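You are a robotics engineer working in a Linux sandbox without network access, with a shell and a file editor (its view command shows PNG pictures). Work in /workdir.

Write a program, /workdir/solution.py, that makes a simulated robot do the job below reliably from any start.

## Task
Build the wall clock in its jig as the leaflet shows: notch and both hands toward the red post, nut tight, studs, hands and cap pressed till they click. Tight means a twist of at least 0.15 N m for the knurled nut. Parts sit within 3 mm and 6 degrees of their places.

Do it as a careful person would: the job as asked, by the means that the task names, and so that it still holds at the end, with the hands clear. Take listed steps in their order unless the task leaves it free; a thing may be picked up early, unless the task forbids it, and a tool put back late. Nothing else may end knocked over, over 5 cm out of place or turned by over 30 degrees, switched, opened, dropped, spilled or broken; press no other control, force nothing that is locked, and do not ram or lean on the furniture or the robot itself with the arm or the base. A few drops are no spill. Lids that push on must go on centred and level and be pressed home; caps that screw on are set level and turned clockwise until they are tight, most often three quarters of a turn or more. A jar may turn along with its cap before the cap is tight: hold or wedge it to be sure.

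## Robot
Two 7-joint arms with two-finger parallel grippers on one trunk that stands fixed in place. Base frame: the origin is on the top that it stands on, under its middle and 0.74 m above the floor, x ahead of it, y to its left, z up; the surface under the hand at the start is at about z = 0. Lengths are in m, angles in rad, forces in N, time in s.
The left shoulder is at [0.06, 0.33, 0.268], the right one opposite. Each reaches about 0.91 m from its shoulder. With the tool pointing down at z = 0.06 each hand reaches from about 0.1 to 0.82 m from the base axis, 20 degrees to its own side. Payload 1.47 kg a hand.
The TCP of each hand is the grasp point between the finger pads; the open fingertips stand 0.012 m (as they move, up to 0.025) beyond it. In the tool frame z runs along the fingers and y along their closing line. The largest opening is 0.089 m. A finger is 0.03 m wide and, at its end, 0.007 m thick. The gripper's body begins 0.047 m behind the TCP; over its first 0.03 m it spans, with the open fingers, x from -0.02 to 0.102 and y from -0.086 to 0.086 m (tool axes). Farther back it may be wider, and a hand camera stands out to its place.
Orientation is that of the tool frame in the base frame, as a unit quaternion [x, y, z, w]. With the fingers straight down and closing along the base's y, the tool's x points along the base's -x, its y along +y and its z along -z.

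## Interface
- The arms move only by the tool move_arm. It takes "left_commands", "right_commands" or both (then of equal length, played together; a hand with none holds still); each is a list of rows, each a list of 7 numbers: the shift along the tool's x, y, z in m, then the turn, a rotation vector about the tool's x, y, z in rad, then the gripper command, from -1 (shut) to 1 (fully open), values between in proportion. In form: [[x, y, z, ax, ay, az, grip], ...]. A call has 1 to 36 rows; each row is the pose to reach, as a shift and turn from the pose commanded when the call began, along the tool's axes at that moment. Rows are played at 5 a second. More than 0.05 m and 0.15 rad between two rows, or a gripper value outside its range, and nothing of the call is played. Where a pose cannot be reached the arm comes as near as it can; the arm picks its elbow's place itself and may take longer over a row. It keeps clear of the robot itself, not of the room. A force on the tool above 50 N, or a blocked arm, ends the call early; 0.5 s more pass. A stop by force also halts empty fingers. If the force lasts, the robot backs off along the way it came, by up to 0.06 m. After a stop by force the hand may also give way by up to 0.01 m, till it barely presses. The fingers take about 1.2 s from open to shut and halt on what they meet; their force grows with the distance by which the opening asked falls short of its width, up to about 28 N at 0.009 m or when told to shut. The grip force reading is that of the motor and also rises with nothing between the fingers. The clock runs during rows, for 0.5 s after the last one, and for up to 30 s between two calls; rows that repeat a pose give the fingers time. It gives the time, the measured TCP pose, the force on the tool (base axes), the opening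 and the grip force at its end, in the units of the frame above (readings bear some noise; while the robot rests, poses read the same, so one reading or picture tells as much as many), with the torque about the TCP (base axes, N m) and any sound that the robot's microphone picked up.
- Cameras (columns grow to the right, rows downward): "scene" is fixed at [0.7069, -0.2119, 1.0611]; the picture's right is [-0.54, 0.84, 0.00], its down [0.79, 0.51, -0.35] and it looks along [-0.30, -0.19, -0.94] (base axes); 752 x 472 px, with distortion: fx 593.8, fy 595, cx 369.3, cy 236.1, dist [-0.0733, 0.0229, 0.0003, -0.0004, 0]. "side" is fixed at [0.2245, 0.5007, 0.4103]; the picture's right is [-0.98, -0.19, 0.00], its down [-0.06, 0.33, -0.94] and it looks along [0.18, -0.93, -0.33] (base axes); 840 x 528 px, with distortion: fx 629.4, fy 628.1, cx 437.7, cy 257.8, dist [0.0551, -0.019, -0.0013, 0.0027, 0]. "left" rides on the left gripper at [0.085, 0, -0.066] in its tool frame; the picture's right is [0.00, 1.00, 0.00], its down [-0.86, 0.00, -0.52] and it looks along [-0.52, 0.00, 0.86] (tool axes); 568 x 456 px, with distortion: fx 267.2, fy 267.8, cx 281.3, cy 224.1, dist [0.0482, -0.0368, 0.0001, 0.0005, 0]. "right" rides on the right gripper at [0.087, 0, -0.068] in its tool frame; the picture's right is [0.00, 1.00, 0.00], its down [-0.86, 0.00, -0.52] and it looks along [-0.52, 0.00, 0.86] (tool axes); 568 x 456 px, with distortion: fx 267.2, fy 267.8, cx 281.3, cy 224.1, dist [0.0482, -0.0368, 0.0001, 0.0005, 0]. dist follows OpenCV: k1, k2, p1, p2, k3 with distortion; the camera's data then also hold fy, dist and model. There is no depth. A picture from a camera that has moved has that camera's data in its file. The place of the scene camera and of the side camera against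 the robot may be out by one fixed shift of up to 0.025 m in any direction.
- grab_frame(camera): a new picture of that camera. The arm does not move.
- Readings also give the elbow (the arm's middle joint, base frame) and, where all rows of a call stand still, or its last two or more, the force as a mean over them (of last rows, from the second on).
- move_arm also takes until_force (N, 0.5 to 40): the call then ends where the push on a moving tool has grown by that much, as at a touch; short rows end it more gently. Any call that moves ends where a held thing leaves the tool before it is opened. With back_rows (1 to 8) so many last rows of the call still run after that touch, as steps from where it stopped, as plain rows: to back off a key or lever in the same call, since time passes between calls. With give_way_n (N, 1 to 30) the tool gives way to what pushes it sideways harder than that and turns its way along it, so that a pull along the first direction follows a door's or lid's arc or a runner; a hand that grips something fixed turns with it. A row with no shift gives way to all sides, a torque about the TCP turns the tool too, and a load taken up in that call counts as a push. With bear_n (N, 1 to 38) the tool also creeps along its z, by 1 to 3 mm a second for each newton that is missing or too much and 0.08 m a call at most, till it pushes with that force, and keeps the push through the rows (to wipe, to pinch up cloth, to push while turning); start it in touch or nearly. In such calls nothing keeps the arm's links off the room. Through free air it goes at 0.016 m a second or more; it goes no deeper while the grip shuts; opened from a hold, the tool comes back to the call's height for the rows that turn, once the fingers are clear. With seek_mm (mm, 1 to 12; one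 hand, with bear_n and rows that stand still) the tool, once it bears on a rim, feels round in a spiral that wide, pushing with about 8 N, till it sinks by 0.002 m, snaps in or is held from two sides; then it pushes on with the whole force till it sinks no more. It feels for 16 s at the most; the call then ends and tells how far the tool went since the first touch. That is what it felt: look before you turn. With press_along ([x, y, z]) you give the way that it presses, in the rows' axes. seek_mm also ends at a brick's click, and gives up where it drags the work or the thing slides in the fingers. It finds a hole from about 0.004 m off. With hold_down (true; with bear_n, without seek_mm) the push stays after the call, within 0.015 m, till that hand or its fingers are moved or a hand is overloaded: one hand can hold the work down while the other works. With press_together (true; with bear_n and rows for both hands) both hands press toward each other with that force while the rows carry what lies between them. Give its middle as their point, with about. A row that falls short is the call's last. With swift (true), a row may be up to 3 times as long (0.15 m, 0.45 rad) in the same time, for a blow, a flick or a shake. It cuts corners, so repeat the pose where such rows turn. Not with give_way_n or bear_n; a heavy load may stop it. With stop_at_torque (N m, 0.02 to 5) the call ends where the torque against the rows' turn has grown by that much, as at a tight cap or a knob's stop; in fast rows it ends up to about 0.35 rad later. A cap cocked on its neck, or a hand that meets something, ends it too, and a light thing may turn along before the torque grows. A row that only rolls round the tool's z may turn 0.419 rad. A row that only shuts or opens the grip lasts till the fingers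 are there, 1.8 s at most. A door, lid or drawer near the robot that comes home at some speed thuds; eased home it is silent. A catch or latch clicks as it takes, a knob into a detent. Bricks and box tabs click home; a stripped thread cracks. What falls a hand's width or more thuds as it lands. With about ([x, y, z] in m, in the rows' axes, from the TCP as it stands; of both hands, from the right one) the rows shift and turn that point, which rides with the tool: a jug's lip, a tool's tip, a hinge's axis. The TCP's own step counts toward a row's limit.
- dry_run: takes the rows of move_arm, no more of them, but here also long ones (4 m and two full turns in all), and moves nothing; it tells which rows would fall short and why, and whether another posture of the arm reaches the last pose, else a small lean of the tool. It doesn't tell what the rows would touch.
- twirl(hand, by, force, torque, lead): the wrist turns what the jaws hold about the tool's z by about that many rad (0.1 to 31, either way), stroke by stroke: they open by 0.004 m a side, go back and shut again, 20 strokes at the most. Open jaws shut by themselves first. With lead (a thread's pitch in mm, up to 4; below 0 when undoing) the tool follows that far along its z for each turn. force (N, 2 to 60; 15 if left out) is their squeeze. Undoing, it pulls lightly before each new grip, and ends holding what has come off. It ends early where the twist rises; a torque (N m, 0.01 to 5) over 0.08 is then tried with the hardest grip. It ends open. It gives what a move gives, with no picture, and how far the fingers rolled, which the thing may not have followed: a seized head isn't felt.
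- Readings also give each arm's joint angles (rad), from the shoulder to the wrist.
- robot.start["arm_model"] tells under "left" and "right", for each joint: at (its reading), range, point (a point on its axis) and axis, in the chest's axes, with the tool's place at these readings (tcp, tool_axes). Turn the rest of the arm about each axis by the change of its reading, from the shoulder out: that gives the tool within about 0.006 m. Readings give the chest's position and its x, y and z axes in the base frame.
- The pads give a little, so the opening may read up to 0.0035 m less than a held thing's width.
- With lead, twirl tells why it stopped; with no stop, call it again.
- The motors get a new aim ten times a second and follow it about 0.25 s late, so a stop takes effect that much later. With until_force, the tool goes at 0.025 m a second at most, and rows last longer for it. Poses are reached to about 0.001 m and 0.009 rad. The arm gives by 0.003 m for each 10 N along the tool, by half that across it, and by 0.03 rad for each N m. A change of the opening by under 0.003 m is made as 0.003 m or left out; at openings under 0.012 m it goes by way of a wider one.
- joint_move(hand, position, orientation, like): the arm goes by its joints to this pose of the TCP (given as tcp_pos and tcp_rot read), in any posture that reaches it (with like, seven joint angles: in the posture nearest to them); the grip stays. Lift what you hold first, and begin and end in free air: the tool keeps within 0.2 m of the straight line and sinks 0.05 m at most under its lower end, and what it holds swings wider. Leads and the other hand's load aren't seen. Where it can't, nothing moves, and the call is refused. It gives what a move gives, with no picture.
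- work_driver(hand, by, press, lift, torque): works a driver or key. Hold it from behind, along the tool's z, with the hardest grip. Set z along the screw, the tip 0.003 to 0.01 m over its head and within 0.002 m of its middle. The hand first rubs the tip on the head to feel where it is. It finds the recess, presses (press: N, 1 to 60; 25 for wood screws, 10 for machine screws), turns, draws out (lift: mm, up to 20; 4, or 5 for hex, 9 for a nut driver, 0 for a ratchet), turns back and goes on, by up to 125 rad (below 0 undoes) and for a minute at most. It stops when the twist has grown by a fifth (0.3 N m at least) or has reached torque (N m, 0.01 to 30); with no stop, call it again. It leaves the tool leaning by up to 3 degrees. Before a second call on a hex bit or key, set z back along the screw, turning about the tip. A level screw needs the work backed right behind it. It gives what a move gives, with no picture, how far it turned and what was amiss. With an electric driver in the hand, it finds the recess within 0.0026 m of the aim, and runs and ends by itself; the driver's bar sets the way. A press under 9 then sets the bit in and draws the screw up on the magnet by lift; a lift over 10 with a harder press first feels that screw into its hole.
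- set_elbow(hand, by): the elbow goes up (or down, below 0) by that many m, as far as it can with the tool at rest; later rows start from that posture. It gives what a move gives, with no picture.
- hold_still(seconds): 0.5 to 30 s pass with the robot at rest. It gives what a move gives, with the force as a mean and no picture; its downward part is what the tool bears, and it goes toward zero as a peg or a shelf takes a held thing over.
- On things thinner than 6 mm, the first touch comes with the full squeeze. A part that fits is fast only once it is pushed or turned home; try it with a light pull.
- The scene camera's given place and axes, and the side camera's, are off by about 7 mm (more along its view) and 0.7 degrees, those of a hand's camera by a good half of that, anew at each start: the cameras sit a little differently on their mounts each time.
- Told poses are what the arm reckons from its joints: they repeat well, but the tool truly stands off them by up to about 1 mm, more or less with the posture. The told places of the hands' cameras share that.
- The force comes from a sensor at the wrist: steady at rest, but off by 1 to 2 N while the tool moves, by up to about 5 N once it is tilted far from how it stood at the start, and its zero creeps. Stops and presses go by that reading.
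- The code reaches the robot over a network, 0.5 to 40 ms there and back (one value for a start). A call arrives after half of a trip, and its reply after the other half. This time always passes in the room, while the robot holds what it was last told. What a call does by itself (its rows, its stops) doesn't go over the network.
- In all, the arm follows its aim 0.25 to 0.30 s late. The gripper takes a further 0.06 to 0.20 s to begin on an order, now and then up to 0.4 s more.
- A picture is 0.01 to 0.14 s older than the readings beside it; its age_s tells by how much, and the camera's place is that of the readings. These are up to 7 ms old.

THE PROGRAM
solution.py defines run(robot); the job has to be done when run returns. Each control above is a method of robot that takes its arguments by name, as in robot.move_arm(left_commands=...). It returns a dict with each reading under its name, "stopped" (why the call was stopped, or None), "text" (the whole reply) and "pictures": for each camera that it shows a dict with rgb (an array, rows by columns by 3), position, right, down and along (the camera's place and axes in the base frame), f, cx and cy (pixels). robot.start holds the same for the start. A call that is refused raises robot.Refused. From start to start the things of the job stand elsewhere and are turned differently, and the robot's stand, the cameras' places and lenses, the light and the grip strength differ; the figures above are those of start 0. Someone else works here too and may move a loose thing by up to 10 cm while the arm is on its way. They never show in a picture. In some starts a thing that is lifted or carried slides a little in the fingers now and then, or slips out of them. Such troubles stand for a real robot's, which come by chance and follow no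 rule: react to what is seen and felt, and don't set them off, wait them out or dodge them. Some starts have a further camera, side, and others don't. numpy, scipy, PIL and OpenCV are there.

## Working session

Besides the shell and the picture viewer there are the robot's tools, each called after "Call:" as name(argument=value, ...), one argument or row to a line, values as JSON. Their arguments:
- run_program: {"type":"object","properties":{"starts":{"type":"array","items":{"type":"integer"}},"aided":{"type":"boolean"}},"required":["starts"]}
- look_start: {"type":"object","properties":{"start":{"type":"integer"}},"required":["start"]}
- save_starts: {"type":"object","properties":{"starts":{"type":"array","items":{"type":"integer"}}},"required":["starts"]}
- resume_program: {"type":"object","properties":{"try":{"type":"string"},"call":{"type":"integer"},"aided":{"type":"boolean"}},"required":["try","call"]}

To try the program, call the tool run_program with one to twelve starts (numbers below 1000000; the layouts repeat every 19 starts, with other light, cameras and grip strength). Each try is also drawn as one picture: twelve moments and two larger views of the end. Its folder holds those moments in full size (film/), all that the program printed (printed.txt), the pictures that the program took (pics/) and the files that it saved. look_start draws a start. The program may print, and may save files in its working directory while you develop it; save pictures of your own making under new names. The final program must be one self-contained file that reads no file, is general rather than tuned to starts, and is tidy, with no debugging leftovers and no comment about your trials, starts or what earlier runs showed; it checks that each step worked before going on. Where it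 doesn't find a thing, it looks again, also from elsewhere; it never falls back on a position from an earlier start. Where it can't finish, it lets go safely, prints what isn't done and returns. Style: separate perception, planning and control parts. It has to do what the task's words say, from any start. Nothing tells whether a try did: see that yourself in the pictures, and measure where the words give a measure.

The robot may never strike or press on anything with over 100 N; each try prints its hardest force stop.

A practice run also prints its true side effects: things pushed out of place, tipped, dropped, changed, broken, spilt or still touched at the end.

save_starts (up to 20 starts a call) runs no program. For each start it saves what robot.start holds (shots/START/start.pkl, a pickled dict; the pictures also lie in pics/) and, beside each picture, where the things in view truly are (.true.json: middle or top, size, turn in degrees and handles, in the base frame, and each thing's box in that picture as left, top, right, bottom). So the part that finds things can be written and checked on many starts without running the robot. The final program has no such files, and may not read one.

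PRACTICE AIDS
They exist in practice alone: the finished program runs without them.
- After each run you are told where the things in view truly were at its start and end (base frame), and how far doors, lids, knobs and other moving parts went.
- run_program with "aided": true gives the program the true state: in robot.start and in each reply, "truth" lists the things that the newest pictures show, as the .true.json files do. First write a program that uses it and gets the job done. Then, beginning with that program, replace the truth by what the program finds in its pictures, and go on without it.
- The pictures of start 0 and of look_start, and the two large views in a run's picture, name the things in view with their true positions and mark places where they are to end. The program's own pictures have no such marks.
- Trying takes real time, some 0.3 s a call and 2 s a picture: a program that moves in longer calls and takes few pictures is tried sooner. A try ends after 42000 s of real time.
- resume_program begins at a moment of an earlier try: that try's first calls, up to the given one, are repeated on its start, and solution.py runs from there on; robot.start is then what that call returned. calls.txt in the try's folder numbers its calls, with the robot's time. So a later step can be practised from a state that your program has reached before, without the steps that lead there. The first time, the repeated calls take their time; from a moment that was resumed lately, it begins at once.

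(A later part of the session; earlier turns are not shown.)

```bash
cd /workdir && cat src/47_scout.py
```

```text
class Scout:
    """Takes the hand camera where it is needed to find and measure things, and enters them on the bench's map."""

    def __init__(self, rig):
        self.rig, self.bench = rig, rig.bench
        self.missing = [STUD_BODY] * 4 + [NUT_BODY, CAP_BODY]  # loose parts that have yet to be found
        self.scene_mount, self.scene_quality = None, 0.45

    def calibrate(self):
        """Measures the jig and, with it, how the hand camera sits on its mount. Gives the views that it took."""
        rig, bench, views = self.rig, self.bench, []
        overview = rig.look_at(place(bench.jig, (0.02, 0, 0.11)), 0.24, elevations=(1.4, 1.2), name='over')
        if overview is not None:
            turns = np.radians(np.arange(-15, 16, 1.5))
            bench.jig = search([overview], JIG_MARKS, (-0.07, -0.07), (0.07, 0.07), turns, bench.jig, 0.003)[0][1]
        first = yaw_of(rig.arm.pose)
        for quarter in range(4):
            azimuths = first + quarter * np.pi / 2 + np.array([0.0, -0.3, 0.3])
            target = place(bench.jig, (0.012, 0.012, 0.068)) + (0.045 - 0.03 * quarter) * heading(azimuths[0] + np.pi / 2)
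            views.append(rig.look_at(target, 0.19, azimuths, (1.3, 1.05) if quarter % 2 else (0.95, 1.2), name='jig'))
        views = [view for view in views if view is not None]
        if len(views) >= 3:
            guess = best_turn(views, jig_outline(), bench.jig, np.radians(np.arange(-21, 22, 3)), 27, jig_solids)
            if self.adopt_calibration(*calibrate(views, guess)):
                return views
        raise Trouble("the jig could not be measured")

    def adopt_calibration(self, mount, jig, support):
        log('calib', mm(mount[:3, 3]), np.degrees(turn_of(mount)), mm(jig[:3, 3]), np.degrees(yaw_of(jig)), support)  #DBG
        if support > 0.7:
            self.rig.mount, self.bench.jig, self.bench.shaft = mount, jig, jig
        return support > 0.7

    def survey(self, views=(), low=Bench.AREA_LOW, high=Bench.AREA_HIGH, sweep=0):
        """Adds views from above until the open spots of a part of the work area have been seen twice.

        Each later sweep looks from other sides and from lower down."""
        bench, rig, views = self.bench, self.rig, list(views)
        solids = rig.screens() + ([leaflet_solid(bench.jig @ flat_pose(0.25, 0))] if bench.leaflet is None else [])
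        spots = bench.surface(0.025, low, high, sweep == 2).reshape(-1, 3) + 0.012 * Z
        spots = spots[distance_to(solids, spots) > 0.005]
        targets = [np.linspace(start + 0.13, end - 0.13, int((end - start) / 0.18) + 1) for start, end in zip(low, high)]
        poses = [viewpoint(place(bench.jig, target), 0.3 - 0.04 * min(sweep, 1), azimuth + 0.4 * sweep, (1.4, 1.05, 0.8)[sweep % 3])
                 for azimuth in np.arange(6) * np.pi / 3 for target in lattice(*targets, 0.0)]
        poses = [pose for pose, cost in zip(poses, rig.rate([[pose] for pose in poses], 0.015)[0]) if cost < 1.8]

        def covered(view):
            return view.sees(spots, solids, 0.004) & (np.linalg.norm(spots - view.eye, axis=1) < 0.42)

        example = views[0] if views else rig.view()
        covers = [covered(example.moved_to(pose)) for pose in poses]
        seen = sum(covered(view) * 1 for view in views) + np.zeros(len(spots))
        for _ in range(10):
            gains = np.array([np.mean(cover * np.select([seen == 0, seen == 1], [1.0, 0.4])) for cover in covers])
            if gains.max(initial=0) < 0.02:
                break
            picks = np.argsort(-gains)[:8]
            index = rig.go([[poses[pick]] for pick in picks], 0.015, -4 * gains[picks] / gains.max(), roam=False)
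            if index is not None:
                views.append(rig.view('survey'))
                seen += covers[picks[index]]
                log('survey', gains[picks[index]], np.mean(seen == 0), np.mean(seen == 1))  #DBG
            for pick in sorted(picks if index is None else picks[[index]], reverse=True):
                del poses[pick], covers[pick]
        return views

    def take_stock(self, views):
        """Finds the leaflet, the parts board, the face and the loose parts."""
        bench = self.bench
        for sweep in range(3):
            views = self.survey(views if sweep == 0 else (), sweep=sweep)
            if sweep == 0 and not self.adopt_calibration(*calibrate(views, bench.jig, (4, 0))):
                views = [view.remounted(self.rig.mount) for view in views]
            if bench.leaflet is None:
                leaflet, support = find_leaflet(views, bench.jig, jig_solids(bench.jig))
                log('leaflet', mm(place(inverse(bench.jig), leaflet[:3, 3])), support)  #DBG
                bench.leaflet = leaflet if support > 0.3 else None
            if bench.board is None:
                self.enter_board(views)
            if bench.face is None:
                self.enter_face(views)
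            if bench.board is not None and bench.face is not None:
                self.enter_items(views, bench.surface(0.002))
                if not self.missing or sweep > 0:
                    return
        raise Trouble("the parts board or the clock face was not found")

    def enter_board(self, views, low=Bench.AREA_LOW, high=Bench.AREA_HIGH):
        bench = self.bench
        board, support = find_board(views, bench.jig, low, high, jig_solids(bench.jig), bench.waiting or BOARD_PARTS, bench.board)
        log('board', mm(place(inverse(bench.jig), board[:3, 3])), np.degrees(yaw_of(inverse(bench.jig) @ board)), support)  #DBG
        if support > 0.45:
            bench.place_board(board)

    def enter_face(self, views):
        bench = self.bench
        face, support = find_face(views, bench.jig, Bench.AREA_LOW, Bench.AREA_HIGH, jig_solids(bench.jig))
        log('face', mm(place(inverse(bench.jig), face[:3, 3])), np.degrees(yaw_of(inverse(bench.jig) @ face)), support)  #DBG
        if support > 0.55:
            bench.face = face
            bench.stand = face[:2, 3] if bench.stand is None else bench.stand

    def enter_items(self, views, grid):
        items = find_items(views, grid, self.rig.screens(), self.missing, self.bench.loose)
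        for item in items:
            self.bench.loose.append(item)
            self.missing.remove(item.body)
        log('missing', [body.name for body in self.missing])  #DBG
        return items

    def enter_part(self, views, grid, part):
        """Looks closely at the spots at which the views may show a flat part."""
        bench = self.bench
        solids = self.rig.screens(bench.board) + [item.ball for item in bench.loose]
        for guess in match_part(views, grid, solids, part)[:3]:
            middle = place(guess, part.middle)
            views, corner = self.rig.look_twice(middle, 0.17, (1.25, 1.05), name='stray'), place(inverse(bench.jig), middle)[:2] - 0.06
            closer = match_part(views, bench.surface(0.001, corner, corner + 0.12, middle[2] < POST_TOP), solids, part)
            pose, support = locate_part(views, (closer + [guess])[0], self.rig.screens(), part)
            log('stray', part.name, mm(place(inverse(bench.jig), pose[:3, 3])), pose[:3, 2], support)  #DBG
            _tell(self.rig, part, pose)  #DBG
            if support > 0.55 and len(views) == 2:
                bench.waiting[part] = bench.resting(part, pose)
                return

    def look_for(self, thing, near=None):
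        """Searches for a loose or a flat part, first round the point where it was last seen and then everywhere."""
        areas = [(Bench.AREA_LOW, Bench.AREA_HIGH, sweep) for sweep in range(3)]
        if near is not None:
            middle = place(inverse(self.bench.jig), near)[:2]
            areas = [(middle - 0.135, middle + 0.135, sweep) for sweep in range(3)] + areas
        count = self.missing.count(thing)
        for low, high, sweep in areas:
            views, grid = self.survey((), low, high, sweep), self.bench.surface(0.002, low, high, sweep == 2)
            if isinstance(thing, Body):
                for item in self.enter_items(views, grid):
                    self.confirm(item)
            else:
                self.enter_part(views, grid, thing)
            if self.missing.count(thing) < count or thing in self.bench.waiting:
                return
        raise Trouble(f"a {thing.name} was not found")

    def track(self, part):
        """Finds a flat part that is not where it was: the whole board may have been moved, or the part alone."""
        bench = self.bench
        last, middle = bench.waiting[part][:3, 3], place(inverse(bench.jig), bench.board[:3, 3])[:2]
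        self.enter_board(self.survey((), middle - 0.19, middle + 0.19), middle - 0.12, middle + 0.12)
        if np.linalg.norm(bench.waiting[part][:3, 3] - last) < 0.003:
            del bench.waiting[part]
            self.look_for(part, last)

    def confirm(self, item):
        """Measures a loose part from close by and tells whether it is there; if not, it counts as missing."""
        views = self.rig.look_twice(item.centre, 0.15, (1.1, 1.35, 0.8), name='inspect')
        if not views:
            return True
        level, solids = self.bench.level_under(item), self.rig.screens() + self.bench.neighbours(item)
        pose, mismatch = locate_body(views, item.body, item.centre, level, solids, item.pose)
        if item.body is CAP_BODY and abs(pose[2, 2]) < 0.7:  # its hole shows only from the end
            azimuths = np.arctan2(pose[1, 2], pose[0, 2]) + np.add.outer((0, np.pi), (0, -0.3, 0.3)).ravel()
            views += filter(None, [self.rig.look_at(item.centre, 0.15, azimuths, (0.8,), name='inspect')])
            pose, mismatch = locate_cap(views, item.centre, level, solids)
        log('inspect', item.body.name, len(views), mm(place(pose, item.body.middle) - item.centre), pose[:3, 2], mismatch)  #DBG
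        _tell(self.rig, item.body, pose)  #DBG
        if mismatch < MISMATCH_LIMIT:
            item.pose = pose
        else:
            self.bench.loose.remove(item)
            self.missing.append(item.body)
        return mismatch < MISMATCH_LIMIT

    def measure_face(self):
        """Measures the face on its stand from close by; if it is not where it was, searches for it."""
        bench = self.bench
        for sweep in range(3):
            views = self.rig.look_twice(bench.face[:3, 3] + 0.006 * Z, 0.21, (1.3, 1.1), name='face')
            solids = self.rig.screens(bench.face)
            disc, _ = best_fit(views, disc_outline(), [bench.face], (0.01, 0.01, 0.001, 1e-6, 1e-6, 1e-6), solids)
            face, support = fit_face(views, turn_to_notch(views, disc, solids), solids)
            log('face', mm(place(inverse(bench.jig), face[:3, 3])), np.degrees(turn_of(inverse(bench.jig) @ face)), support)  #DBG
            _tell(self.rig, 'face', face)  #DBG
            if support > 0.6:
                bench.face = flat_pose(*face[:2, 3], yaw_of(face), face[2, 3])
                return
            self.enter_face(self.survey(sweep=sweep))
        raise Trouble("the clock face was not found on its stand")

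    def measure_dial(self, views):
        """Measures the face in the jig and tells the share of its edges that was found."""
        bench = self.bench
        guess = shifted(bench.face_seat, FACE_THICKNESS * Z) if bench.dial is None else bench.dial
        solids = bench.fittings + jig_solids(bench.jig)[3:5] + ([Ball(self.rig.load_pose[:3, 3], 0.013)] if self.rig.load else [])
        dial, support = fit_face(views, guess, solids, (0.002, 0.002, 0.002, 0.005, 0.005, 0.01), 4)
        log('dial', mm(place(inverse(bench.jig), dial[:3, 3])), np.degrees(turn_of(inverse(bench.jig) @ dial)), support)  #DBG
        return dial, support

    def sight_shaft(self, stack):
        """Measures the shaft, on which the parts stand as high as `stack`, and gives the views that it took."""
        bench = self.bench
        views = self.rig.look_twice(bench.shaft[:3, 3] + (SHAFT_TIP + 0.003) * Z, 0.135, (1.0, 1.2, 0.85), name='shaft')
        if stack < SHAFT_TIP - 0.008:
            shaft, support = locate_shaft(views, bench.shaft, stack, [])
            log('shaft', mm(place(inverse(bench.jig), shaft[:3, 3])), support, len(views))  #DBG
            if support > 0.5 and len(views) == 2 and np.linalg.norm((shaft - bench.jig)[:2, 3]) < 0.003:
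                bench.shaft = flat_pose(*shaft[:2, 3], yaw_of(bench.jig))
        return views

    def measure_seated(self, part):
        """How a part on the shaft lies relative to its seat, and the share of its edges that was found."""
        views, seat = self.sight_shaft(part.seat + part.height + 0.001), self.bench.seat(part)
        spreads = (0.001, 0.001, 0.002, 1e-6, *((0.05, 0.08) if part.blade else (1e-6, 1e-6)))
        pose, support = fit_outline(views, part_outline(part), seat, jig_solids(self.bench.shaft)[3:4], spreads, 4)
        log('seated', part.name, mm(place(inverse(seat), pose[:3, 3])), np.degrees(turn_of(inverse(seat) @ pose)), support)  #DBG
        _tell(self.rig, part, seat)  #DBG
        return inverse(seat) @ pose, support

    def align_scene_camera(self):
        """Corrects the fixed camera's place by the jig, if it now sees the jig better than before."""
        view, jig = View(self.rig.arm.picture("scene")), self.bench.jig
        _snap(self.rig, 'scene')  #DBG
        solids = jig_solids(jig) + self.rig.arm_solids()
        seen, support = fit_outline([view], jig_outline(), jig, solids, (0.02, 0.02, 0.015, 1e-6, 1e-6, 0.015), 24)
        quality = support * np.mean(view.sees(place(jig, ring(0.06, POST_TOP)), self.rig.arm_solids()))
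        log('scene', mm((seen - jig)[:3, 3]), np.degrees(yaw_of(inverse(jig) @ seen)), support, quality)  #DBG
        if quality > self.scene_quality:
            self.scene_mount, self.scene_quality = inverse(view.told) @ jig @ inverse(seen) @ view.told, quality

    def sight_held_face(self):
        """Corrects the face's pose in the fingers if the fixed camera shows that it has slid."""
        rig = self.rig
        if self.scene_mount is None:
            return
        rig.arm.wait(0.5)
        view, expected = View(rig.arm.picture("scene"), self.scene_mount), rig.load_pose @ make_pose(FACE_THICKNESS * Z)
        _snap(self.rig, 'heldface')  #DBG
        face, support = fit_face([view], expected, rig.arm_solids(), (0.005, 0.005, 1e-6, 1e-6, 1e-6, 0.05), 6)
        slide = inverse(expected) @ face
        log('held face', mm(slide[:3, 3]), np.degrees(yaw_of(slide)), support, 'at', mm(place(inverse(self.bench.jig), face[:3, 3])))  #DBG
        _tell(self.rig, 'face', expected)  #DBG
        if support > 0.6 and np.linalg.norm(slide[:2, 3]) + 0.1 * abs(yaw_of(slide)) > 0.002:
            rig.load.held = rig.load.held @ slide

    def sight_held_hand(self):
        """Corrects the turn of a clock hand in the fingers, and tells whether its blade showed clearly."""
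        rig, view = self.rig, self.rig.view('held')
        part, expected, spreads = rig.load.thing, rig.load_pose, (0.002, 0.0005, 0.001, 0.01, 0.03, 0.03)
        fits = [fit_outline([view], part_outline(part), expected @ flat_pose(0, 0, turn), (), spreads, 3, margin=0.0)
                for turn in np.radians(np.arange(-15, 16, 3))]
        pose, support = max(fits, key=lambda fit: fit[1])
        log('in hand', part.name, np.degrees(turn_of(inverse(expected) @ pose)), np.round([fit[1] for fit in fits], 2))  #DBG
        _tell(rig, part, expected)  #DBG
        clear = support > max(0.6, min(fit[1] for fit in fits) + 0.15)
        if clear:
            rig.load.held = rig.load.held @ flat_pose(0, 0, yaw_of(inverse(expected) @ pose))
        return clear

    def sees_stud(self, index):
        """Whether a stud stands in this hole; where one view leaves doubt, it looks again from another side."""
        head, pose = Body("head", STUD_BODY.pieces[:1]), shifted(self.bench.hole(index), 0.001 * Z)
        azimuths, seen = ALL_ROUND, False
        for _ in range(3):
            view = self.rig.look_at(place(pose, head.middle), 0.14, azimuths, (1.1, 1.3), name='stud')
            if view is None:
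                break
            patch = Patch(view, head, place(pose, head.middle), [])
            if patch.usable:
                fitted, mismatch = fit_body([patch], head, pose, (0.0003, 0.0003, 0.0005, 0.02, 0.02))
                log('stud', index, mm((fitted - pose)[:3, 3]), mismatch)  #DBG
                _tell(self.rig, STUD_BODY, pose)  #DBG
                if mismatch < 0.15 and patch.yellowness > 0.55 and np.linalg.norm((fitted - pose)[:3, 3]) < 0.0035:
                    return True
                seen = True
            azimuths = other_sides(view, pose[:3, 3])
        return not seen
```

```bash
cd /workdir && cat src/24_search.py
```

```text
# ----------------------------------------------------------------------------------------------------------------------
# Searching the bench by colour
# ----------------------------------------------------------------------------------------------------------------------

def colour_cues(view):
    """Maps from 0 to 1 that tell how a pixel differs from the wood of the bench, whatever the light's colour."""
    tone = np.log(cv2.GaussianBlur(view.image, (0, 0), 0.6) + 4)
    area = view.open_area(0.004) * (view.image.min(-1) < 250)
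    rows, columns = np.mgrid[4:len(tone):6, 4:tone.shape[1]:6].reshape(2, -1)
    ground = view.on_level(np.c_[columns, rows], 0.0)
    colours = tone[rows, columns][(area[rows, columns] > 0) & (np.linalg.norm(ground - (0.35, 0, 0), axis=1) < 0.8)]
    colours = colours if len(colours) > 50 else tone[rows, columns]
    colours = colours[colours[:, 1] >= np.percentile(colours[:, 1], 35)]
    warmth = colours[:, 0] - colours[:, 2]
    steps = np.arange(0, 1.5, 0.01)
    votes = np.exp(-0.5 * ((warmth - steps[:, None]) / 0.035) ** 2).sum(1)
    commonest = steps[np.argmax(votes * np.exp(3 * np.minimum(steps - np.median(warmth), 0.15)))]
    nearest = np.argsort(np.abs(warmth - commonest))[:len(warmth) // 5 + 1]
    red, green, blue = np.moveaxis(tone - np.median(colours[nearest], 0), -1, 0)
    cues = {"grey": (blue - red - 0.05) / 0.22, "wood": np.minimum(1 - (blue - red - 0.05) / 0.22, 2 + green / 0.7),
            "dark": -(green + 0.2) / 0.8, "pale": np.minimum((blue - red - 0.03) / 0.1, 1.5 + green / 0.6),
            "red": (red - green - 0.15) / 0.4, "teal": (green - red - 0.2) / 0.4}
    return {name: (np.clip(cue, 0, 1) * area).astype(np.float32) for name, cue in {**cues, "seen": 1}.items()}


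def ring(radius, z, count=16):
    return [(*(radius * heading(angle))[:2], z) for angle in np.arange(count) * 2 * np.pi / count]


def lattice(xs, ys, z):
    return [(x, y, z) for x in xs for y in ys]


def on_slot(part, xs):
    return [(*place(flat_pose(*part.slot), (x, 0, 0))[:2], RIDGE_TOP + 0.002) for x in xs]


# What shows where on a thing: cue, points in the thing's frame, and how far off the cue may be.
JIG_MARKS = [("grey", lattice((-0.06, -0.02, 0.02, 0.06, 0.1), (-0.06, 0.06), 0.01) + lattice((-0.06, 0.1), (-0.025, 0.025), 0.01), 0),
             ("wood", lattice((-0.05, 0.02, 0.09), (-0.09, 0.09), 0.01) + lattice((-0.09, 0.135), (-0.05, 0.05), 0.01), 0),
             ("grey", lattice((-0.03, 0, 0.03), (-0.03, 0, 0.03), 0.06), 0),
             ("red", [(*RED_POST, z) for z in (0.03, 0.05, 0.07)], 0.006)]
FACE_MARKS = [("grey", ring(0.09, 0.046), 0), ("dark", ring(0.09, 0.046), 0), ("wood", ring(0.115, 0.046), 0),
              ("red", ring(0.058, 0.046), 0.008), ("pale", ring(0.04, 0.046), 0.008)]
BOARD_MARKS = [("wood", lattice((-0.04, 0.02), (-0.09, -0.03, 0.03, 0.09), BOARD_TOP), 0)]
SLOT_MARKS = {part: (cue, on_slot(part, xs), 0.004) for part, cue, xs in (
    (HANGER, "grey", (0.012, 0.022, 0.032)), (RUBBER, "dark", (-0.007, 0.007)),
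    (HOUR, "teal", (0, 0.015, 0.035)), (MINUTE, "red", (0, 0.02, 0.04, 0.055)))}
LEAFLET_MARKS = [("pale", lattice((0.012 * LEAFLET_SLOPE,), np.linspace(-0.2, 0.2, 9), 0.012), 0.004),
                 *[("pale", lattice((z * LEAFLET_SLOPE,), np.linspace(-0.2, 0.2, 7), z), 0.008) for z in (0.08, 0.16)],
                 ("wood", lattice((-0.015,), np.linspace(-0.2, 0.2, 9), 0.0), 0),
                 ("wood", lattice((0.02 * LEAFLET_SLOPE,), (-0.23, 0.23), 0.02), 0)]


def search(views, marks, low, high, yaws, frame=np.eye(4), cell=0.005, count=3):
    """The flat poses, within a rectangle of the frame, at which a thing's marks show best: (score, pose), best first."""
    pad = int(max(np.hypot(x, y) for _, points, _ in marks for x, y, _ in points) / cell) + 2
    xs, ys = (np.arange(start - pad * cell, end + pad * cell, cell) for start, end in zip(low, high))
    grid = place(frame, np.stack(np.meshgrid(xs, ys, [0.0], indexing="ij"), -1)[:, :, 0])
    layers = {}
    for name, points, slack in marks:
        for z in {point[2] for point in points}:
            cue, seen = (sum(view.on_grid(key, grid + z * Z, cell) for view in views) for key in (name, "seen"))
            size = 2 * round(slack / cell) + 1
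            layers[name, z, slack] = cv2.dilate(cue / np.maximum(seen, 1), np.ones((size, size), np.uint8))
    best = np.zeros((2, len(xs) - 2 * pad, len(ys) - 2 * pad))
    for yaw in yaws:
        score = 1.0
        for name, points, slack in marks:
            steps = np.round(place(flat_pose(0, 0, yaw), points)[:, :2] / cell).astype(int) + pad
            score = score * (0.1 + sum(layers[name, point[2], slack][i:i + best.shape[1], j:j + best.shape[2]]
                                       for point, (i, j) in zip(points, steps)) / len(points))
        better = score > best[0]
        best[0][better], best[1][better] = score[better], yaw
    found = []
    for _ in range(count):
        i, j = np.unravel_index(np.argmax(best[0]), best[0].shape)
        found.append((best[0, i, j] / 1.1 ** len(marks), frame @ flat_pose(xs[i + pad], ys[j + pad], best[1, i, j])))
        best[0, max(i - 8, 0):i + 9, max(j - 8, 0):j + 9] = 0
    return found


def best_fit(views, outline, guesses, spreads, solids=()):
    """The guess that, once fitted, is borne out best, and the share of its edges that was found."""
    fits = [fit_outline(views, outline, guess, solids, spreads, reach=12, reaches=(6, 4, 2.5)) for guess in guesses]
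    pose = max(fits, key=lambda fit: fit[1])[0]
    return fit_outline(views, outline, pose, solids, spreads)


def find_leaflet(views, jig, solids):
    guesses = search(views, LEAFLET_MARKS, (0.1, -0.3), (0.4, 0.3), np.radians(np.arange(-30, 31, 2)), jig, count=4)
    foot = Outline(0.006).line((0, -LEAFLET_HALF_WIDTH, 0.003), (0, LEAFLET_HALF_WIDTH, 0.003))
    pose, support = best_fit(views, foot, [pose for _, pose in guesses], (0.02, 1e-6, 1e-6, 1e-6, 1e-6, 0.1), solids)

    def edge_step(trial):
        """How much paler it is just inside the side edges than just outside."""
        points = place(trial, lattice((0,), (-1, 1), 0))[:, None] - trial[:3, 3]
        rise = place(trial, [(z * LEAFLET_SLOPE, 0, z) for z in np.arange(0.01, 0.08, 0.005)])
        inside, outside = (rise + points * (LEAFLET_HALF_WIDTH + offset) for offset in (-0.003, 0.005))
        return sum(np.sum((sample(view.cues["pale"], view.project(inside)) - sample(view.cues["pale"], view.project(outside)))
                          * (sample(view.cues["seen"], view.project(outside)) > 0.9)) for view in views)

    return max((pose @ flat_pose(0, y) for y in np.arange(-0.15, 0.15, 0.003)), key=edge_step), support


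def find_board(views, jig, low, high, solids, parts, before=None):
    """The pose of the board on which these parts lie, and the share of its edges that was found."""
    marks = BOARD_MARKS + [SLOT_MARKS[part] for part in parts if part in SLOT_MARKS]
    turns = np.radians(np.arange(0, 360, 3)) if before is None else yaw_of(inverse(jig) @ before) + np.radians(np.arange(-45, 46, 2))
    guesses = [pose for _, pose in search(views, marks, low, high, turns, jig, count=2)]
    if before is not None:  # the few parts that are left tell less about it
        guesses += [before] + [shifted(pose, offset) for pose in guesses for offset in ring(0.007, 0, 4)]
    return best_fit(views, board_outline(), guesses, (0.01, 0.01, 1e-6, 1e-6, 1e-6, 0.1), solids)


def find_face(views, jig, low, high, solids):
    guesses = [shifted(pose, (STAND_TOP + FACE_THICKNESS) * Z) for _, pose in search(views, FACE_MARKS, low, high, [0.0], jig)]
    disc, _ = best_fit(views, disc_outline(), guesses, (0.01, 0.01, 0.001, 1e-6, 1e-6, 1e-6), solids)
    return fit_face(views, turn_to_notch(views, disc, solids), solids)


def turn_to_notch(views, face, solids):
    """The pose of a face turned so that its x points to the notch."""
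    turns = np.radians(np.arange(0, 360, 0.5))
    rim = np.stack([np.cos(turns), np.sin(turns), 0 * turns], 1)
    marks = np.zeros((2, len(turns)))
    for view in views:
        spots = [place(face, radius * rim) for radius in (0.0975, 0.08 - 0.0044, 0.08 + 0.0044, 0.08)]
        seen = np.all(view.sees(spots, solids), 0)
        edge, inner, outer, hole = np.log(sample(view.image, view.project(spots))[..., 0] + 20)
        notch = ndimage.uniform_filter1d(edge, 7, mode="wrap")
        notch -= np.maximum(np.roll(notch, 12), np.roll(notch, -12))
        ringed = ndimage.uniform_filter1d(np.minimum(inner, outer) - hole, 5, mode="wrap")
        marks += seen * np.roll(seen, 12) * np.roll(seen, -12) * np.maximum([notch, ringed], 0)
    score = marks[0] + sum(np.roll(marks[1], quarter * len(turns) // 4) for quarter in range(4))
    return face @ flat_pose(0, 0, turns[np.argmax(score)])


def fit_face(views, guess, solids, spreads=(0.003, 0.003, 0.001, 0.003, 0.003, 0.03), reach=0):
    return fit_outline(views, face_outline(), guess, solids, spreads, reach)


def brass_cue(colours, seen, cell):
    """How much yellower a small spot is than its surroundings."""
    cue = cv2.GaussianBlur(yellowness(colours), (0, 0), 0.7)
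    window = np.ones((round(0.034 / cell) | 1,) * 2, np.uint8)
    ground = cv2.dilate(np.where(seen, cv2.erode(np.where(seen, cue, 9), window), -9), window)
    return cv2.GaussianBlur(np.minimum(cue - np.maximum(ground, 0.3), 0.45) * seen, (0, 0), 0.003 / cell)


def cap_cue(colours, seen, cell):
    """How much whiter a disc of the cap's size is than anything round it."""
    cue = np.log(colours[..., 2] + 10)
    radius = np.hypot(*np.mgrid[-6:7, -6:7]) * cell
    inside = cv2.erode(cue, (radius < 0.0035).astype(np.uint8))
    around = cv2.dilate(np.where(seen, cv2.blur(cue, (3, 3)), 0), (np.abs(radius - 0.011) < 0.0012).astype(np.uint8))
    return cv2.dilate(np.clip(inside - around, -0.05, 0.3), np.ones((2, 2), np.uint8))


def odd_cue(colours, seen, cell):
    """How much a spot differs in hue from the surface round it, or how much brighter or darker it is."""
    filled = np.where(seen[..., None], colours, np.median(colours[seen], 0) if seen.any() else 0)
    ground = cv2.medianBlur(filled.astype(np.uint8), round(0.05 / cell) | 1)
    red, green, blue = np.moveaxis(np.log((colours + 10) / (ground + 10.0)), -1, 0)
    return np.clip(np.max([np.hypot(red - green, blue - green) / 0.25 - 0.3, green / 0.3 - 0.6, -green / 0.5 - 1.6], 0), 0, 1)


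def cue_map(views, grid, cue, solids):
    """A cue at the points of a square grid, averaged over the views that see them."""
    cell = np.linalg.norm((grid[1, 0] - grid[0, 0])[:2])
    coarse = grid[1::3, 1::3]
    total, count = np.zeros((2, *grid.shape[:2]))
    for view in views:
        seen = view.sees(coarse, solids, 0.004, 0.002) & (np.linalg.norm(coarse - view.eye, axis=-1) < 0.5)
        seen = cv2.resize(seen.astype("f"), grid.shape[1::-1]) > 0.99
        weight = seen / np.linalg.norm(grid - view.eye, axis=-1) ** 2
        total += weight * cue(sample(view.image, view.project(grid)), seen, cell)
        count += weight
    return total / (count + 2)


def peaks(strength, least):
    """The places of the peaks of a map, the highest first."""
    places = np.argwhere((strength == ndimage.maximum_filter(strength, 11)) & (strength > least))
    return sorted(map(tuple, places), key=lambda index: -strength[index])


def match_part(views, grid, solids, part):
    """The poses on the surface of a grid at which a flat part's shape stands out, the best first."""
    oddness = cue_map(views, grid + 0.003 * Z, odd_cue, solids)
    down, across = (grid[1, 0] - grid[0, 0]) * (1, 1, 0), (grid[0, 1] - grid[0, 0]) * (1, 1, 0)
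    steps = np.arange(-int(0.06 / np.linalg.norm(down)), int(0.06 / np.linalg.norm(down)) + 1)
    offsets = steps[:, None, None] * down + steps[:, None] * across
    yaws, scores = np.radians(np.arange(0, 360, 6)) if part.blade else [0.0], []
    for yaw in yaws:
        x, y, _ = np.moveaxis(place(flat_pose(*part.middle[:2], -yaw), offsets), -1, 0)
        inside, around = (part.margin(x, y) < 0) & (np.hypot(x, y) > part.hole), np.abs(part.margin(x, y) - 0.005) < 0.002
        scores.append(cv2.filter2D(oddness, -1, inside / inside.sum() - around / around.sum(), borderType=cv2.BORDER_CONSTANT))
    best, turns = np.max(scores, 0), np.argmax(scores, 0)
    _LOG['odd'] = (oddness, best); log('match', np.round([best[index] for index in peaks(best, 0.1)[:5]], 2))  #DBG
    return [flat_pose(*grid[index][:2], yaws[turns[index]], grid[index][2]) @ flat_pose(-part.middle[0], 0) for index in peaks(best, 0.2)]


def locate_part(views, guess, solids, part):
    """The pose of a flat part that may lean, or lie end for end or overturned, and the share of its edges that was found."""
    spreads = (0.004, 0.004, 0.005, 0.05 if part.blade else 0.15, 0.15, 0.1 if part.blade else 1e-6)
    guesses = [guess, guess @ flat_pose(2 * part.middle[0], 0, np.pi)] if part is HANGER else [guess]
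    guesses += [guess @ make_pose(part.height * Z, np.pi * X)] * (part in (HOUR, MINUTE))
    fits = [best_fit(views, part_outline(part, trial[2, 2] < 0), [trial], spreads, solids) for trial in guesses]
    log('fits', [round(fit[1], 2) for fit in fits])  #DBG
    return max(fits, key=lambda fit: fit[1])


def find_items(views, grid, solids, wanted, known):
    """Those of the wanted bodies that the views show on the surface of the grid, apart from the known items.

    Clear finds are taken as they come, doubtful ones afterwards and the best of them first."""
    wanted, found, candidates = list(wanted), [], []

    def enter(item, mismatch, limit):
        if mismatch < limit and item.body in wanted and distance_to(solids + [other.ball for other in known + found], item.centre) > 0:
            log('found', item.body.name, mm(item.centre), item.axis, mismatch)  #DBG
            found.append(item)
            wanted.remove(item.body)

    for cue, height, bodies in ((brass_cue, 0.006, (STUD_BODY, NUT_BODY)), (cap_cue, CAP.height, (CAP_BODY,))):
        if set(bodies).isdisjoint(wanted):
            continue
        for index in peaks(cue_map(views, grid + height * Z, cue, solids), 0.06)[:18]:
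            spot = grid[index] + height * Z
            if set(bodies).isdisjoint(wanted) or distance_to([item.ball for item in known + found], spot) < 0.004:
                continue
            nearest = sorted((view for view in views if view.sees(spot[None], solids, 0.006, 0.002)[0]),
                             key=lambda view: np.linalg.norm(view.eye - spot))[:3]
            fits = [(*locate_body(nearest, body, spot, spot[2] - height, solids), body) for body in bodies]
            pose, mismatch, body = min(fits, key=lambda fit: fit[1])
            candidates.append((Item(body, pose), mismatch))
            enter(*candidates[-1], MISMATCH_LIMIT / 2)
    for item, mismatch in sorted(candidates, key=lambda candidate: candidate[1]):
        enter(item, mismatch, MISMATCH_LIMIT)
    return found
```

```bash
cd /workdir && cat src/10_models.py; cat src/60_debug.py; cat dev/e21.py
```

```text
# ----------------------------------------------------------------------------------------------------------------------
# Dimensions. The jig's frame lies on the table under the shaft, with x toward the red post.
# ----------------------------------------------------------------------------------------------------------------------

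PLATE_LOW, PLATE_HIGH = (-0.07, -0.07, 0.0), (0.115, 0.07, 0.01)
POSTS = [(x, y) for x in (-0.055, 0.055) for y in (-0.055, 0.055)]
POST_RADIUS, POST_TOP = 0.0059, 0.0663
RED_POST, RED_POST_RADIUS, RED_POST_TOP = (0.098, 0.0), 0.0039, 0.08
HOUSING_HALF, POCKET_HALF, HOUSING_TOP = 0.0358, 0.0288, 0.057
MOVEMENT_HALF, MOVEMENT_TOP = 0.028, 0.061
SHAFT_STEPS = [(0.004, 0.085), (0.0027, 0.093), (0.0018, 0.1), (0.0012, 0.105)]  # radius and top of each step
THREAD_TOP, SHAFT_TIP = SHAFT_STEPS[0][1], SHAFT_STEPS[-1][1]

BOARD_HALF, BOARD_TOP, RIDGE_TOP = (0.08, 0.125), 0.014, 0.022
BOARD_HOLES = [(-0.058, y) for y in (0.052, 0.0, -0.052, -0.104)]
RIDGES = [((0.052, y), 0.003) for y in (0.102, 0.058, -0.01, -0.052)]  # middle and half width; all are 0.036 long
RIDGES += [((-0.005, y), 0.005) for y in (0.1, 0.048)] + [((-0.005, y), 0.003) for y in (-0.063, -0.103)]

FACE_RADIUS, FACE_THICKNESS = 0.1, 0.006
NOTCH_ROOT, NOTCH_HALF_WIDTH = 0.093, 0.005
STUD_HOLES = [0.08 * heading(quarter * np.pi / 2) for quarter in range(4)]
STAND_RADIUS, STAND_TOP = 0.045, 0.04

LEAFLET_HALF_WIDTH, LEAFLET_TOP, LEAFLET_SLOPE = 0.21, 0.265, 0.62  # its frame lies under its lower edge


@dataclass(frozen=True)
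class Part:
    """A part that goes on the shaft. Its frame lies in its underside, at the hole, with x toward its long end."""
    name: str
    radius: float
    hole: float
    height: float
    seat: float  # height of its underside in the finished clock
    slot: tuple = None  # x, y and yaw on the parts board
    tips: float = 0.0  # how high above its underside the fingertips should stand
    blade: tuple = ()  # half of the outline of its long end
    grips: tuple = (0.0,)  # the places along its x where it can be taken, the best first

    @property
    def middle(self):
        return np.array([np.mean([x for x, _ in self.blade]) if self.blade else 0.0, 0.0, self.height / 2])

    @property
    def corners(self):
        hub = [self.radius * heading(angle) + z * Z for angle in np.arange(12) * np.pi / 6 for z in (0, self.height)]
        return np.array(hub + [(x, side * y, z) for x, y in self.blade for side in (-1, 1) for z in (0, 0.002)])

    def underside(self, pose):
        return place(pose, self.corners)[:, 2].min()

    def margin(self, x, y):
        """About how far points in its plane lie outside its outline."""
        margin = np.hypot(x, y) - self.radius
        if not self.blade:
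            return margin
        xs, ys = zip(*self.blade)
        return np.minimum(margin, np.max([np.abs(y) - np.interp(x, xs, ys), xs[0] - x, x - xs[-1]], 0))


HANGER = Part("hanger", 0.01, 0.0043, 0.002, 0.061, (-0.005, -0.062, -np.pi / 2), -0.002,
              ((-0.01, 0.004), (-0.004, 0.01), (0.046, 0.01), (0.052, 0.004)), (0.021, 0.032, 0.044, 0.008))
RUBBER = Part("rubber washer", 0.0105, 0.0044, 0.003, 0.063, (-0.005, 0.1, 0.0), -0.002)
BRASS = Part("brass washer", 0.01, 0.0043, 0.002, 0.072, (-0.005, 0.048, 0.0), -0.003)
NUT = Part("nut", 0.0125, 0.004, 0.009, 0.074)
HOUR = Part("hour hand", 0.007, 0.0026, 0.007, 0.086, (0.052, 0.09, -np.pi / 2), 0.001,
            ((-0.015, 0.0043), (0.004, 0.003), (0.036, 0.0055), (0.051, 0.0)))
MINUTE = Part("minute hand", 0.007, 0.00175, 0.007, 0.093, (0.052, -0.02, -np.pi / 2), 0.001,
              ((-0.015, 0.0043), (0.004, 0.003), (0.05, 0.004), (0.071, 0.0)))
CAP = Part("cap", 0.0065, 0.0015, 0.011, 0.1)
FACE = Part("clock face", FACE_RADIUS, 0.0046, FACE_THICKNESS, 0.066)
BOARD_PARTS = (HANGER, RUBBER, BRASS, HOUR, MINUTE)
SKEW_LIMIT = np.radians(5.5)


@dataclass(frozen=True)
class Body:
    """A small turned part that lies about loose: convex pieces, each given as rings of radius and height."""
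    name: str
    pieces: tuple

    def rings(self, piece):
        angles = np.arange(24) * np.pi / 12
        return np.array([(radius * np.cos(angle), radius * np.sin(angle), z) for radius, z in piece for angle in angles])

    def underside(self, pose):
        return min(place(pose, self.rings(piece))[:, 2].min() for piece in self.pieces)

    @property
    def width(self):
        return 2 * max(radius for radius, _ in self.pieces[0])

    @property
    def height(self):
        return max(z for _, z in self.pieces[0])

    @property
    def middle(self):
        return self.height / 2 * Z

    @property
    def reach(self):
        return max(np.hypot(radius, z - self.middle[2]) for piece in self.pieces for radius, z in piece)


STUD_PIN = 0.006
STUD_BODY = Body("stud", (((0.006, 0.0), (0.006, 0.0088), (0.0048, 0.01), (0.005, 0.0012)),
                          ((0.0024, 0.0), (0.0024, -0.0046), (0.0013, -0.006))))
NUT_BODY = Body("nut", (((0.0125, 0.0), (0.0125, 0.009)),))
CAP_BODY = Body("cap", (((0.0065, 0.0), (0.0065, 0.009), (0.0045, 0.011), (0.005, 0.002)),))
BODIES = {NUT: NUT_BODY, CAP: CAP_BODY}


@dataclass(eq=False)
class Item:
    """A loose part and where it lies."""
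    body: Body
    pose: np.ndarray
    attempts: int = 0

    @property
    def centre(self):
        return place(self.pose, self.body.middle)

    @property
    def axis(self):
        return self.pose[:3, 2]

    @property
    def ball(self):
        return Ball(self.centre, self.body.reach)


@dataclass
class Load:
    """What the hand holds: a Part or a Body, its pose in the tool frame, the opening, and where the tool took it."""
    thing: object
    held: np.ndarray
    width: float
    origin: np.ndarray

    def balls(self):
        """Spheres that fill it, in the tool frame."""
        thing = self.thing
        if isinstance(thing, Body):
            rows = [(0, 0, thing.height / 2, thing.height / 2)]
        else:
            rows = [(x, 0, 0.003, 0.004) for x in np.arange(thing.blade[0][0], thing.blade[-1][0], 0.008)] if thing.blade else []
        rows = np.reshape(rows, (-1, 4))
        return np.c_[place(self.held, rows[:, :3]), rows[:, 3]]


CAMERA_PLACE, CAMERA_SLANT = (0.086, 0.0, -0.067), 0.543  # in the tool frame; it looks past the fingertips
POLE_LEAN = 0.255  # of the pole on the robot's trunk, backward
FULL_OPENING = 0.089
FINGER_HALF_WIDTH, FINGER_THICKNESS = 0.015, 0.007


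def fingertip(opening):
    """How far the fingertips stand beyond the TCP."""
    return float(np.interp(opening, [0, 0.008, 0.025, 0.04, 0.06, 0.089], [0.0244, 0.025, 0.0252, 0.0241, 0.021, 0.0124]))


def gripper_balls(opening):
    """Spheres that fill the gripper, in the tool frame; those of the fingers come first."""
    tip, half = fingertip(opening), opening / 2
    rows = []
    for side, (back, radius) in itertools.product((-1, 1), ((0.003, 0.0035), (0.009, 0.0035), (0.018, 0.006),
                                                           (0.027, 0.006), (0.036, 0.006), (0.045, 0.008))):
        rows += [(x, side * (half + radius), tip - back, radius)
                 for x in np.linspace(-1, 1, 6 if radius < 0.005 else 4) * (FINGER_HALF_WIDTH - 0.85 * radius)]
    joint, knuckle = np.array([half + 0.01, tip - 0.055]), np.array([0.043 + 0.362 * opening, -0.043 - 0.36 * opening])
    for side, x, share in itertools.product((-1, 1), (-0.006, 0.006), np.linspace(0, 1, 4)):
        y, z = joint + share * (knuckle - joint)
        rows.append((x, side * y, z, 0.01))
    rows += [(x, y, -0.063, 0.013) for x in (-0.01, 0.01) for y in (-0.036, -0.012, 0.012, 0.036)]
    rows += [(0, y, z, 0.028) for y in (-0.021, 0.021) for z in (-0.085, -0.11, -0.135)]
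    rows += [(-0.043, y, z, 0.012) for y in (-0.007, 0.007) for z in (-0.093, -0.117)]
    rows += [(0.087, 0, -0.087, 0.023), (0.058, 0, -0.112, 0.012)]
    rows += [(0, 0, z, 0.04) for z in (-0.17, -0.21, -0.25)]
    return np.array(rows)


def jig_solids(jig):
    return [Box.spanning(jig, PLATE_LOW, PLATE_HIGH),
            Box.spanning(jig, (-HOUSING_HALF, -HOUSING_HALF, 0), (HOUSING_HALF, HOUSING_HALF, HOUSING_TOP)),
            Box.spanning(jig, (-MOVEMENT_HALF, -MOVEMENT_HALF, 0), (MOVEMENT_HALF, MOVEMENT_HALF, MOVEMENT_TOP)),
            Column(jig[:2, 3], 0.004, 0, SHAFT_TIP),
            Column(place(jig, (*RED_POST, 0)), RED_POST_RADIUS, 0, RED_POST_TOP),
            *[Column(place(jig, (*post, 0)), POST_RADIUS, 0, POST_TOP) for post in POSTS]]


def board_solids(board):
    return [Box.spanning(board, (-BOARD_HALF[0], -BOARD_HALF[1], 0), (*BOARD_HALF, BOARD_TOP)),
            *[Box.spanning(board, (x - 0.018, y - half, 0), (x + 0.018, y + half, RIDGE_TOP)) for (x, y), half in RIDGES]]


def part_solids(part, pose):
    solids = [Column(pose[:2, 3], part.radius, pose[2, 3], pose[2, 3] + part.height)]
    if part.blade:
        xs, ys = zip(*part.blade)
        solids.append(Box.spanning(pose, (min(xs), -max(ys), 0), (max(xs), max(ys), 0.002)))
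    return solids


def _snap(rig, name):  #DBG
    a = rig.arm; r = a.grabbed; cam = next(iter(r['pictures'])); _LOG['truth'] = r.get('truth')  #DBG
    ld = rig.load  #DBG
    pickle.dump({'pic': dict(r['pictures'][cam]), 'tool': a.pose if cam == a.side else None, 'tool_': a.pose, 'w': a.opening, 'truth': r.get('truth'), 'q': a.posture, 'mount': rig.mount if cam == a.side else np.eye(4), 'jig': rig.bench.jig, 'shaft': rig.bench.shaft, 'load': ld and (ld.thing.name, ld.held)}, open('%04d_%s.pkl' % (_LOG['calls'], name), 'wb'))  #DBG
_NAMES = {'hanger': ('steel hanger', (.021, 0, .001)), 'rubber washer': ('rubber washer', (0, 0, .0015)), 'brass washer': ('brass washer', (0, 0, .001)), 'nut': ('knurled nut', (0, 0, .0045)), 'hour hand': ('short hour hand', (.018, 0, .0035)), 'minute hand': ('long minute hand', (.028, 0, .0035)), 'cap': ('white cap', (0, 0, .0055)), 'stud': ('hour stud', (0, 0, .002)), 'face': ('poured clock face', (0, 0, -.003)), 'clock face': ('poured clock face', (0, 0, .003))}  #DBG
def _tell(rig, thing, pose):  #DBG
    name, off = _NAMES[getattr(thing, 'name', thing)]; c = place(pose, off)  #DBG
    ts = [t for t in _LOG.get('truth') or [] if t['name'] == name]  #DBG
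    if not ts: return log('    TRUTH', name, 'not shown') if _LOG.get('truth') is not None else None  #DBG
    t = min(ts, key=lambda t: np.linalg.norm(t['centre'] - c)); d = np.array(t['centre']) - c  #DBG
    log('    TRUTH', name, 'minus expected: tool', mm(d @ rig.arm.pose[:3, :3]).round(1), 'jig', mm(d @ rig.bench.jig[:3, :3]).round(1), 'yaw', round(np.degrees(wrap(np.radians(t['yaw'] + 90) - yaw_of(pose)))), 'tilt', t['tilt'], round(np.degrees(np.arccos(np.clip(pose[2, 2], -1, 1)))), t['foot_top_z'])  #DBG
def _watch_over(job):  #DBG
    def hook(a):  #DBG
        if a is not job.arm: return  #DBG
        c, r = a.kinematics.balls(a.posture, np.zeros((0, 4))); b = job.bench; s = b.room() + b.things()  #DBG
        g = np.array([x.distance(c[0]) - r for x in s]); i, j = np.unravel_index(g.argmin(), g.shape)  #DBG
        if g.min() < 0.004: log('LINK CLOSE', mm(g.min()), 'solid', i, 'ball', j, a.posture)  #DBG
    def peek(name):  #DBG
        job.arm.picture('scene' if job.rig.load and job.rig.load.thing is FACE else None); _snap(job.rig, name)  #DBG
        if job.rig.load: _tell(job.rig, job.rig.load.thing, job.rig.load_pose)  #DBG
    _LOG['hook'] = hook; _LOG['peek'] = peek  #DBG
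def _save(job, number, name):  #DBG
    log('STEP', number, name)  #DBG
    names = {id(v): k for k, v in globals().items() if isinstance(v, (Part, Body)) or (isinstance(v, type) and v.__module__ == Job.__module__)}  #DBG
    names[id(job.robot)] = 'robot'  #DBG
    class P(pickle.Pickler):  #DBG
        def persistent_id(s, o): return names.get(id(o))  #DBG
    if job.arm is None: return  #DBG
    reply = job.arm.reply; job.arm.grabbed = None; job.arm.reply = {k: v for k, v in reply.items() if k != 'pictures'}  #DBG
    with open('state_%02d.pk' % number, 'wb') as f: P(f).dump((job, number, _LOG['calls']))  #DBG
def _restore(robot, path):  #DBG
    class U(pickle.Unpickler):  #DBG
        def persistent_load(s, k): return robot if k == 'robot' else globals()[k]  #DBG
    job, _LOG['from'], _LOG['calls'] = U(open(path, 'rb')).load(); _watch_over(job); job.arm.planner = Planner(job.arm.kinematics); job.bench.__dict__.setdefault('surprises', [])  #DBG
    job.__dict__.setdefault('faults', []); job.rig.__dict__.setdefault('misses', [])  #DBG
    return job  #DBG
def run(robot):  #DBG
    _watch(6000)  #DBG
    try:  #DBG
        job = _restore(robot, RESUME) if 'RESUME' in globals() else Job(robot)  #DBG
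        for shortfall in job.build(): print('Not done:', shortfall); log('NOT DONE', shortfall)  #DBG
        log('END'); job.arm.picture('scene'); _snap(job.rig, 'end')  #DBG
    except BaseException: log(traceback.format_exc()); print('EXC')  #DBG
_call0 = Arm.call
_INJ = {}
def _call(self, control, aim, **arguments):
    reply = _call0(self, control, aim, **arguments)
    job = _INJ.get('job')
    if job is None or job.rig is None or job.rig.load is None or _INJ.get('busy'): return reply
    load = job.rig.load
    name = load.thing.name
    if name not in _INJ['plan'] or control == 'hold_still': return reply
    if _INJ.get('load') is not load: _INJ['load'], _INJ['n'] = load, 0
    _INJ['n'] += 1
    near = np.linalg.norm((job.rig.load_pose - job.bench.shaft)[:2, 3]) < 0.02
    if _INJ['n'] >= _INJ['plan'][name] or near:
        del _INJ['plan'][name]; _INJ['busy'] = True
        log('INJECT DROPPED', name, _INJ['n'], mm(place(inverse(job.bench.jig), job.rig.load_pose[:3, 3])))
        grip = self.grip
        self.set_opening(self.opening + 0.006); self.wait(0.5); self.grip = grip; self.play([self.aim]); self.wait(0.5)
        self.lost_load = True; _INJ['busy'] = False
    return self.reply
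Arm.call = _call
_build0 = Job.build
def _build(self):
    rnd = np.random.default_rng(int(self.robot.start['pictures']['scene']['rgb'].astype(int).sum()))
    flats = rnd.choice(['hanger', 'rubber washer', 'brass washer', 'hour hand', 'minute hand'], 3, replace=False).tolist()
    _INJ['plan'] = {n: int(rnd.integers(1, 7)) for n in flats + [rnd.choice(['cap', 'stud', 'nut']).item()]}
    _INJ['job'] = self; log('INJECT plan', _INJ['plan'])
    return _build0(self)
Job.build = _build
```

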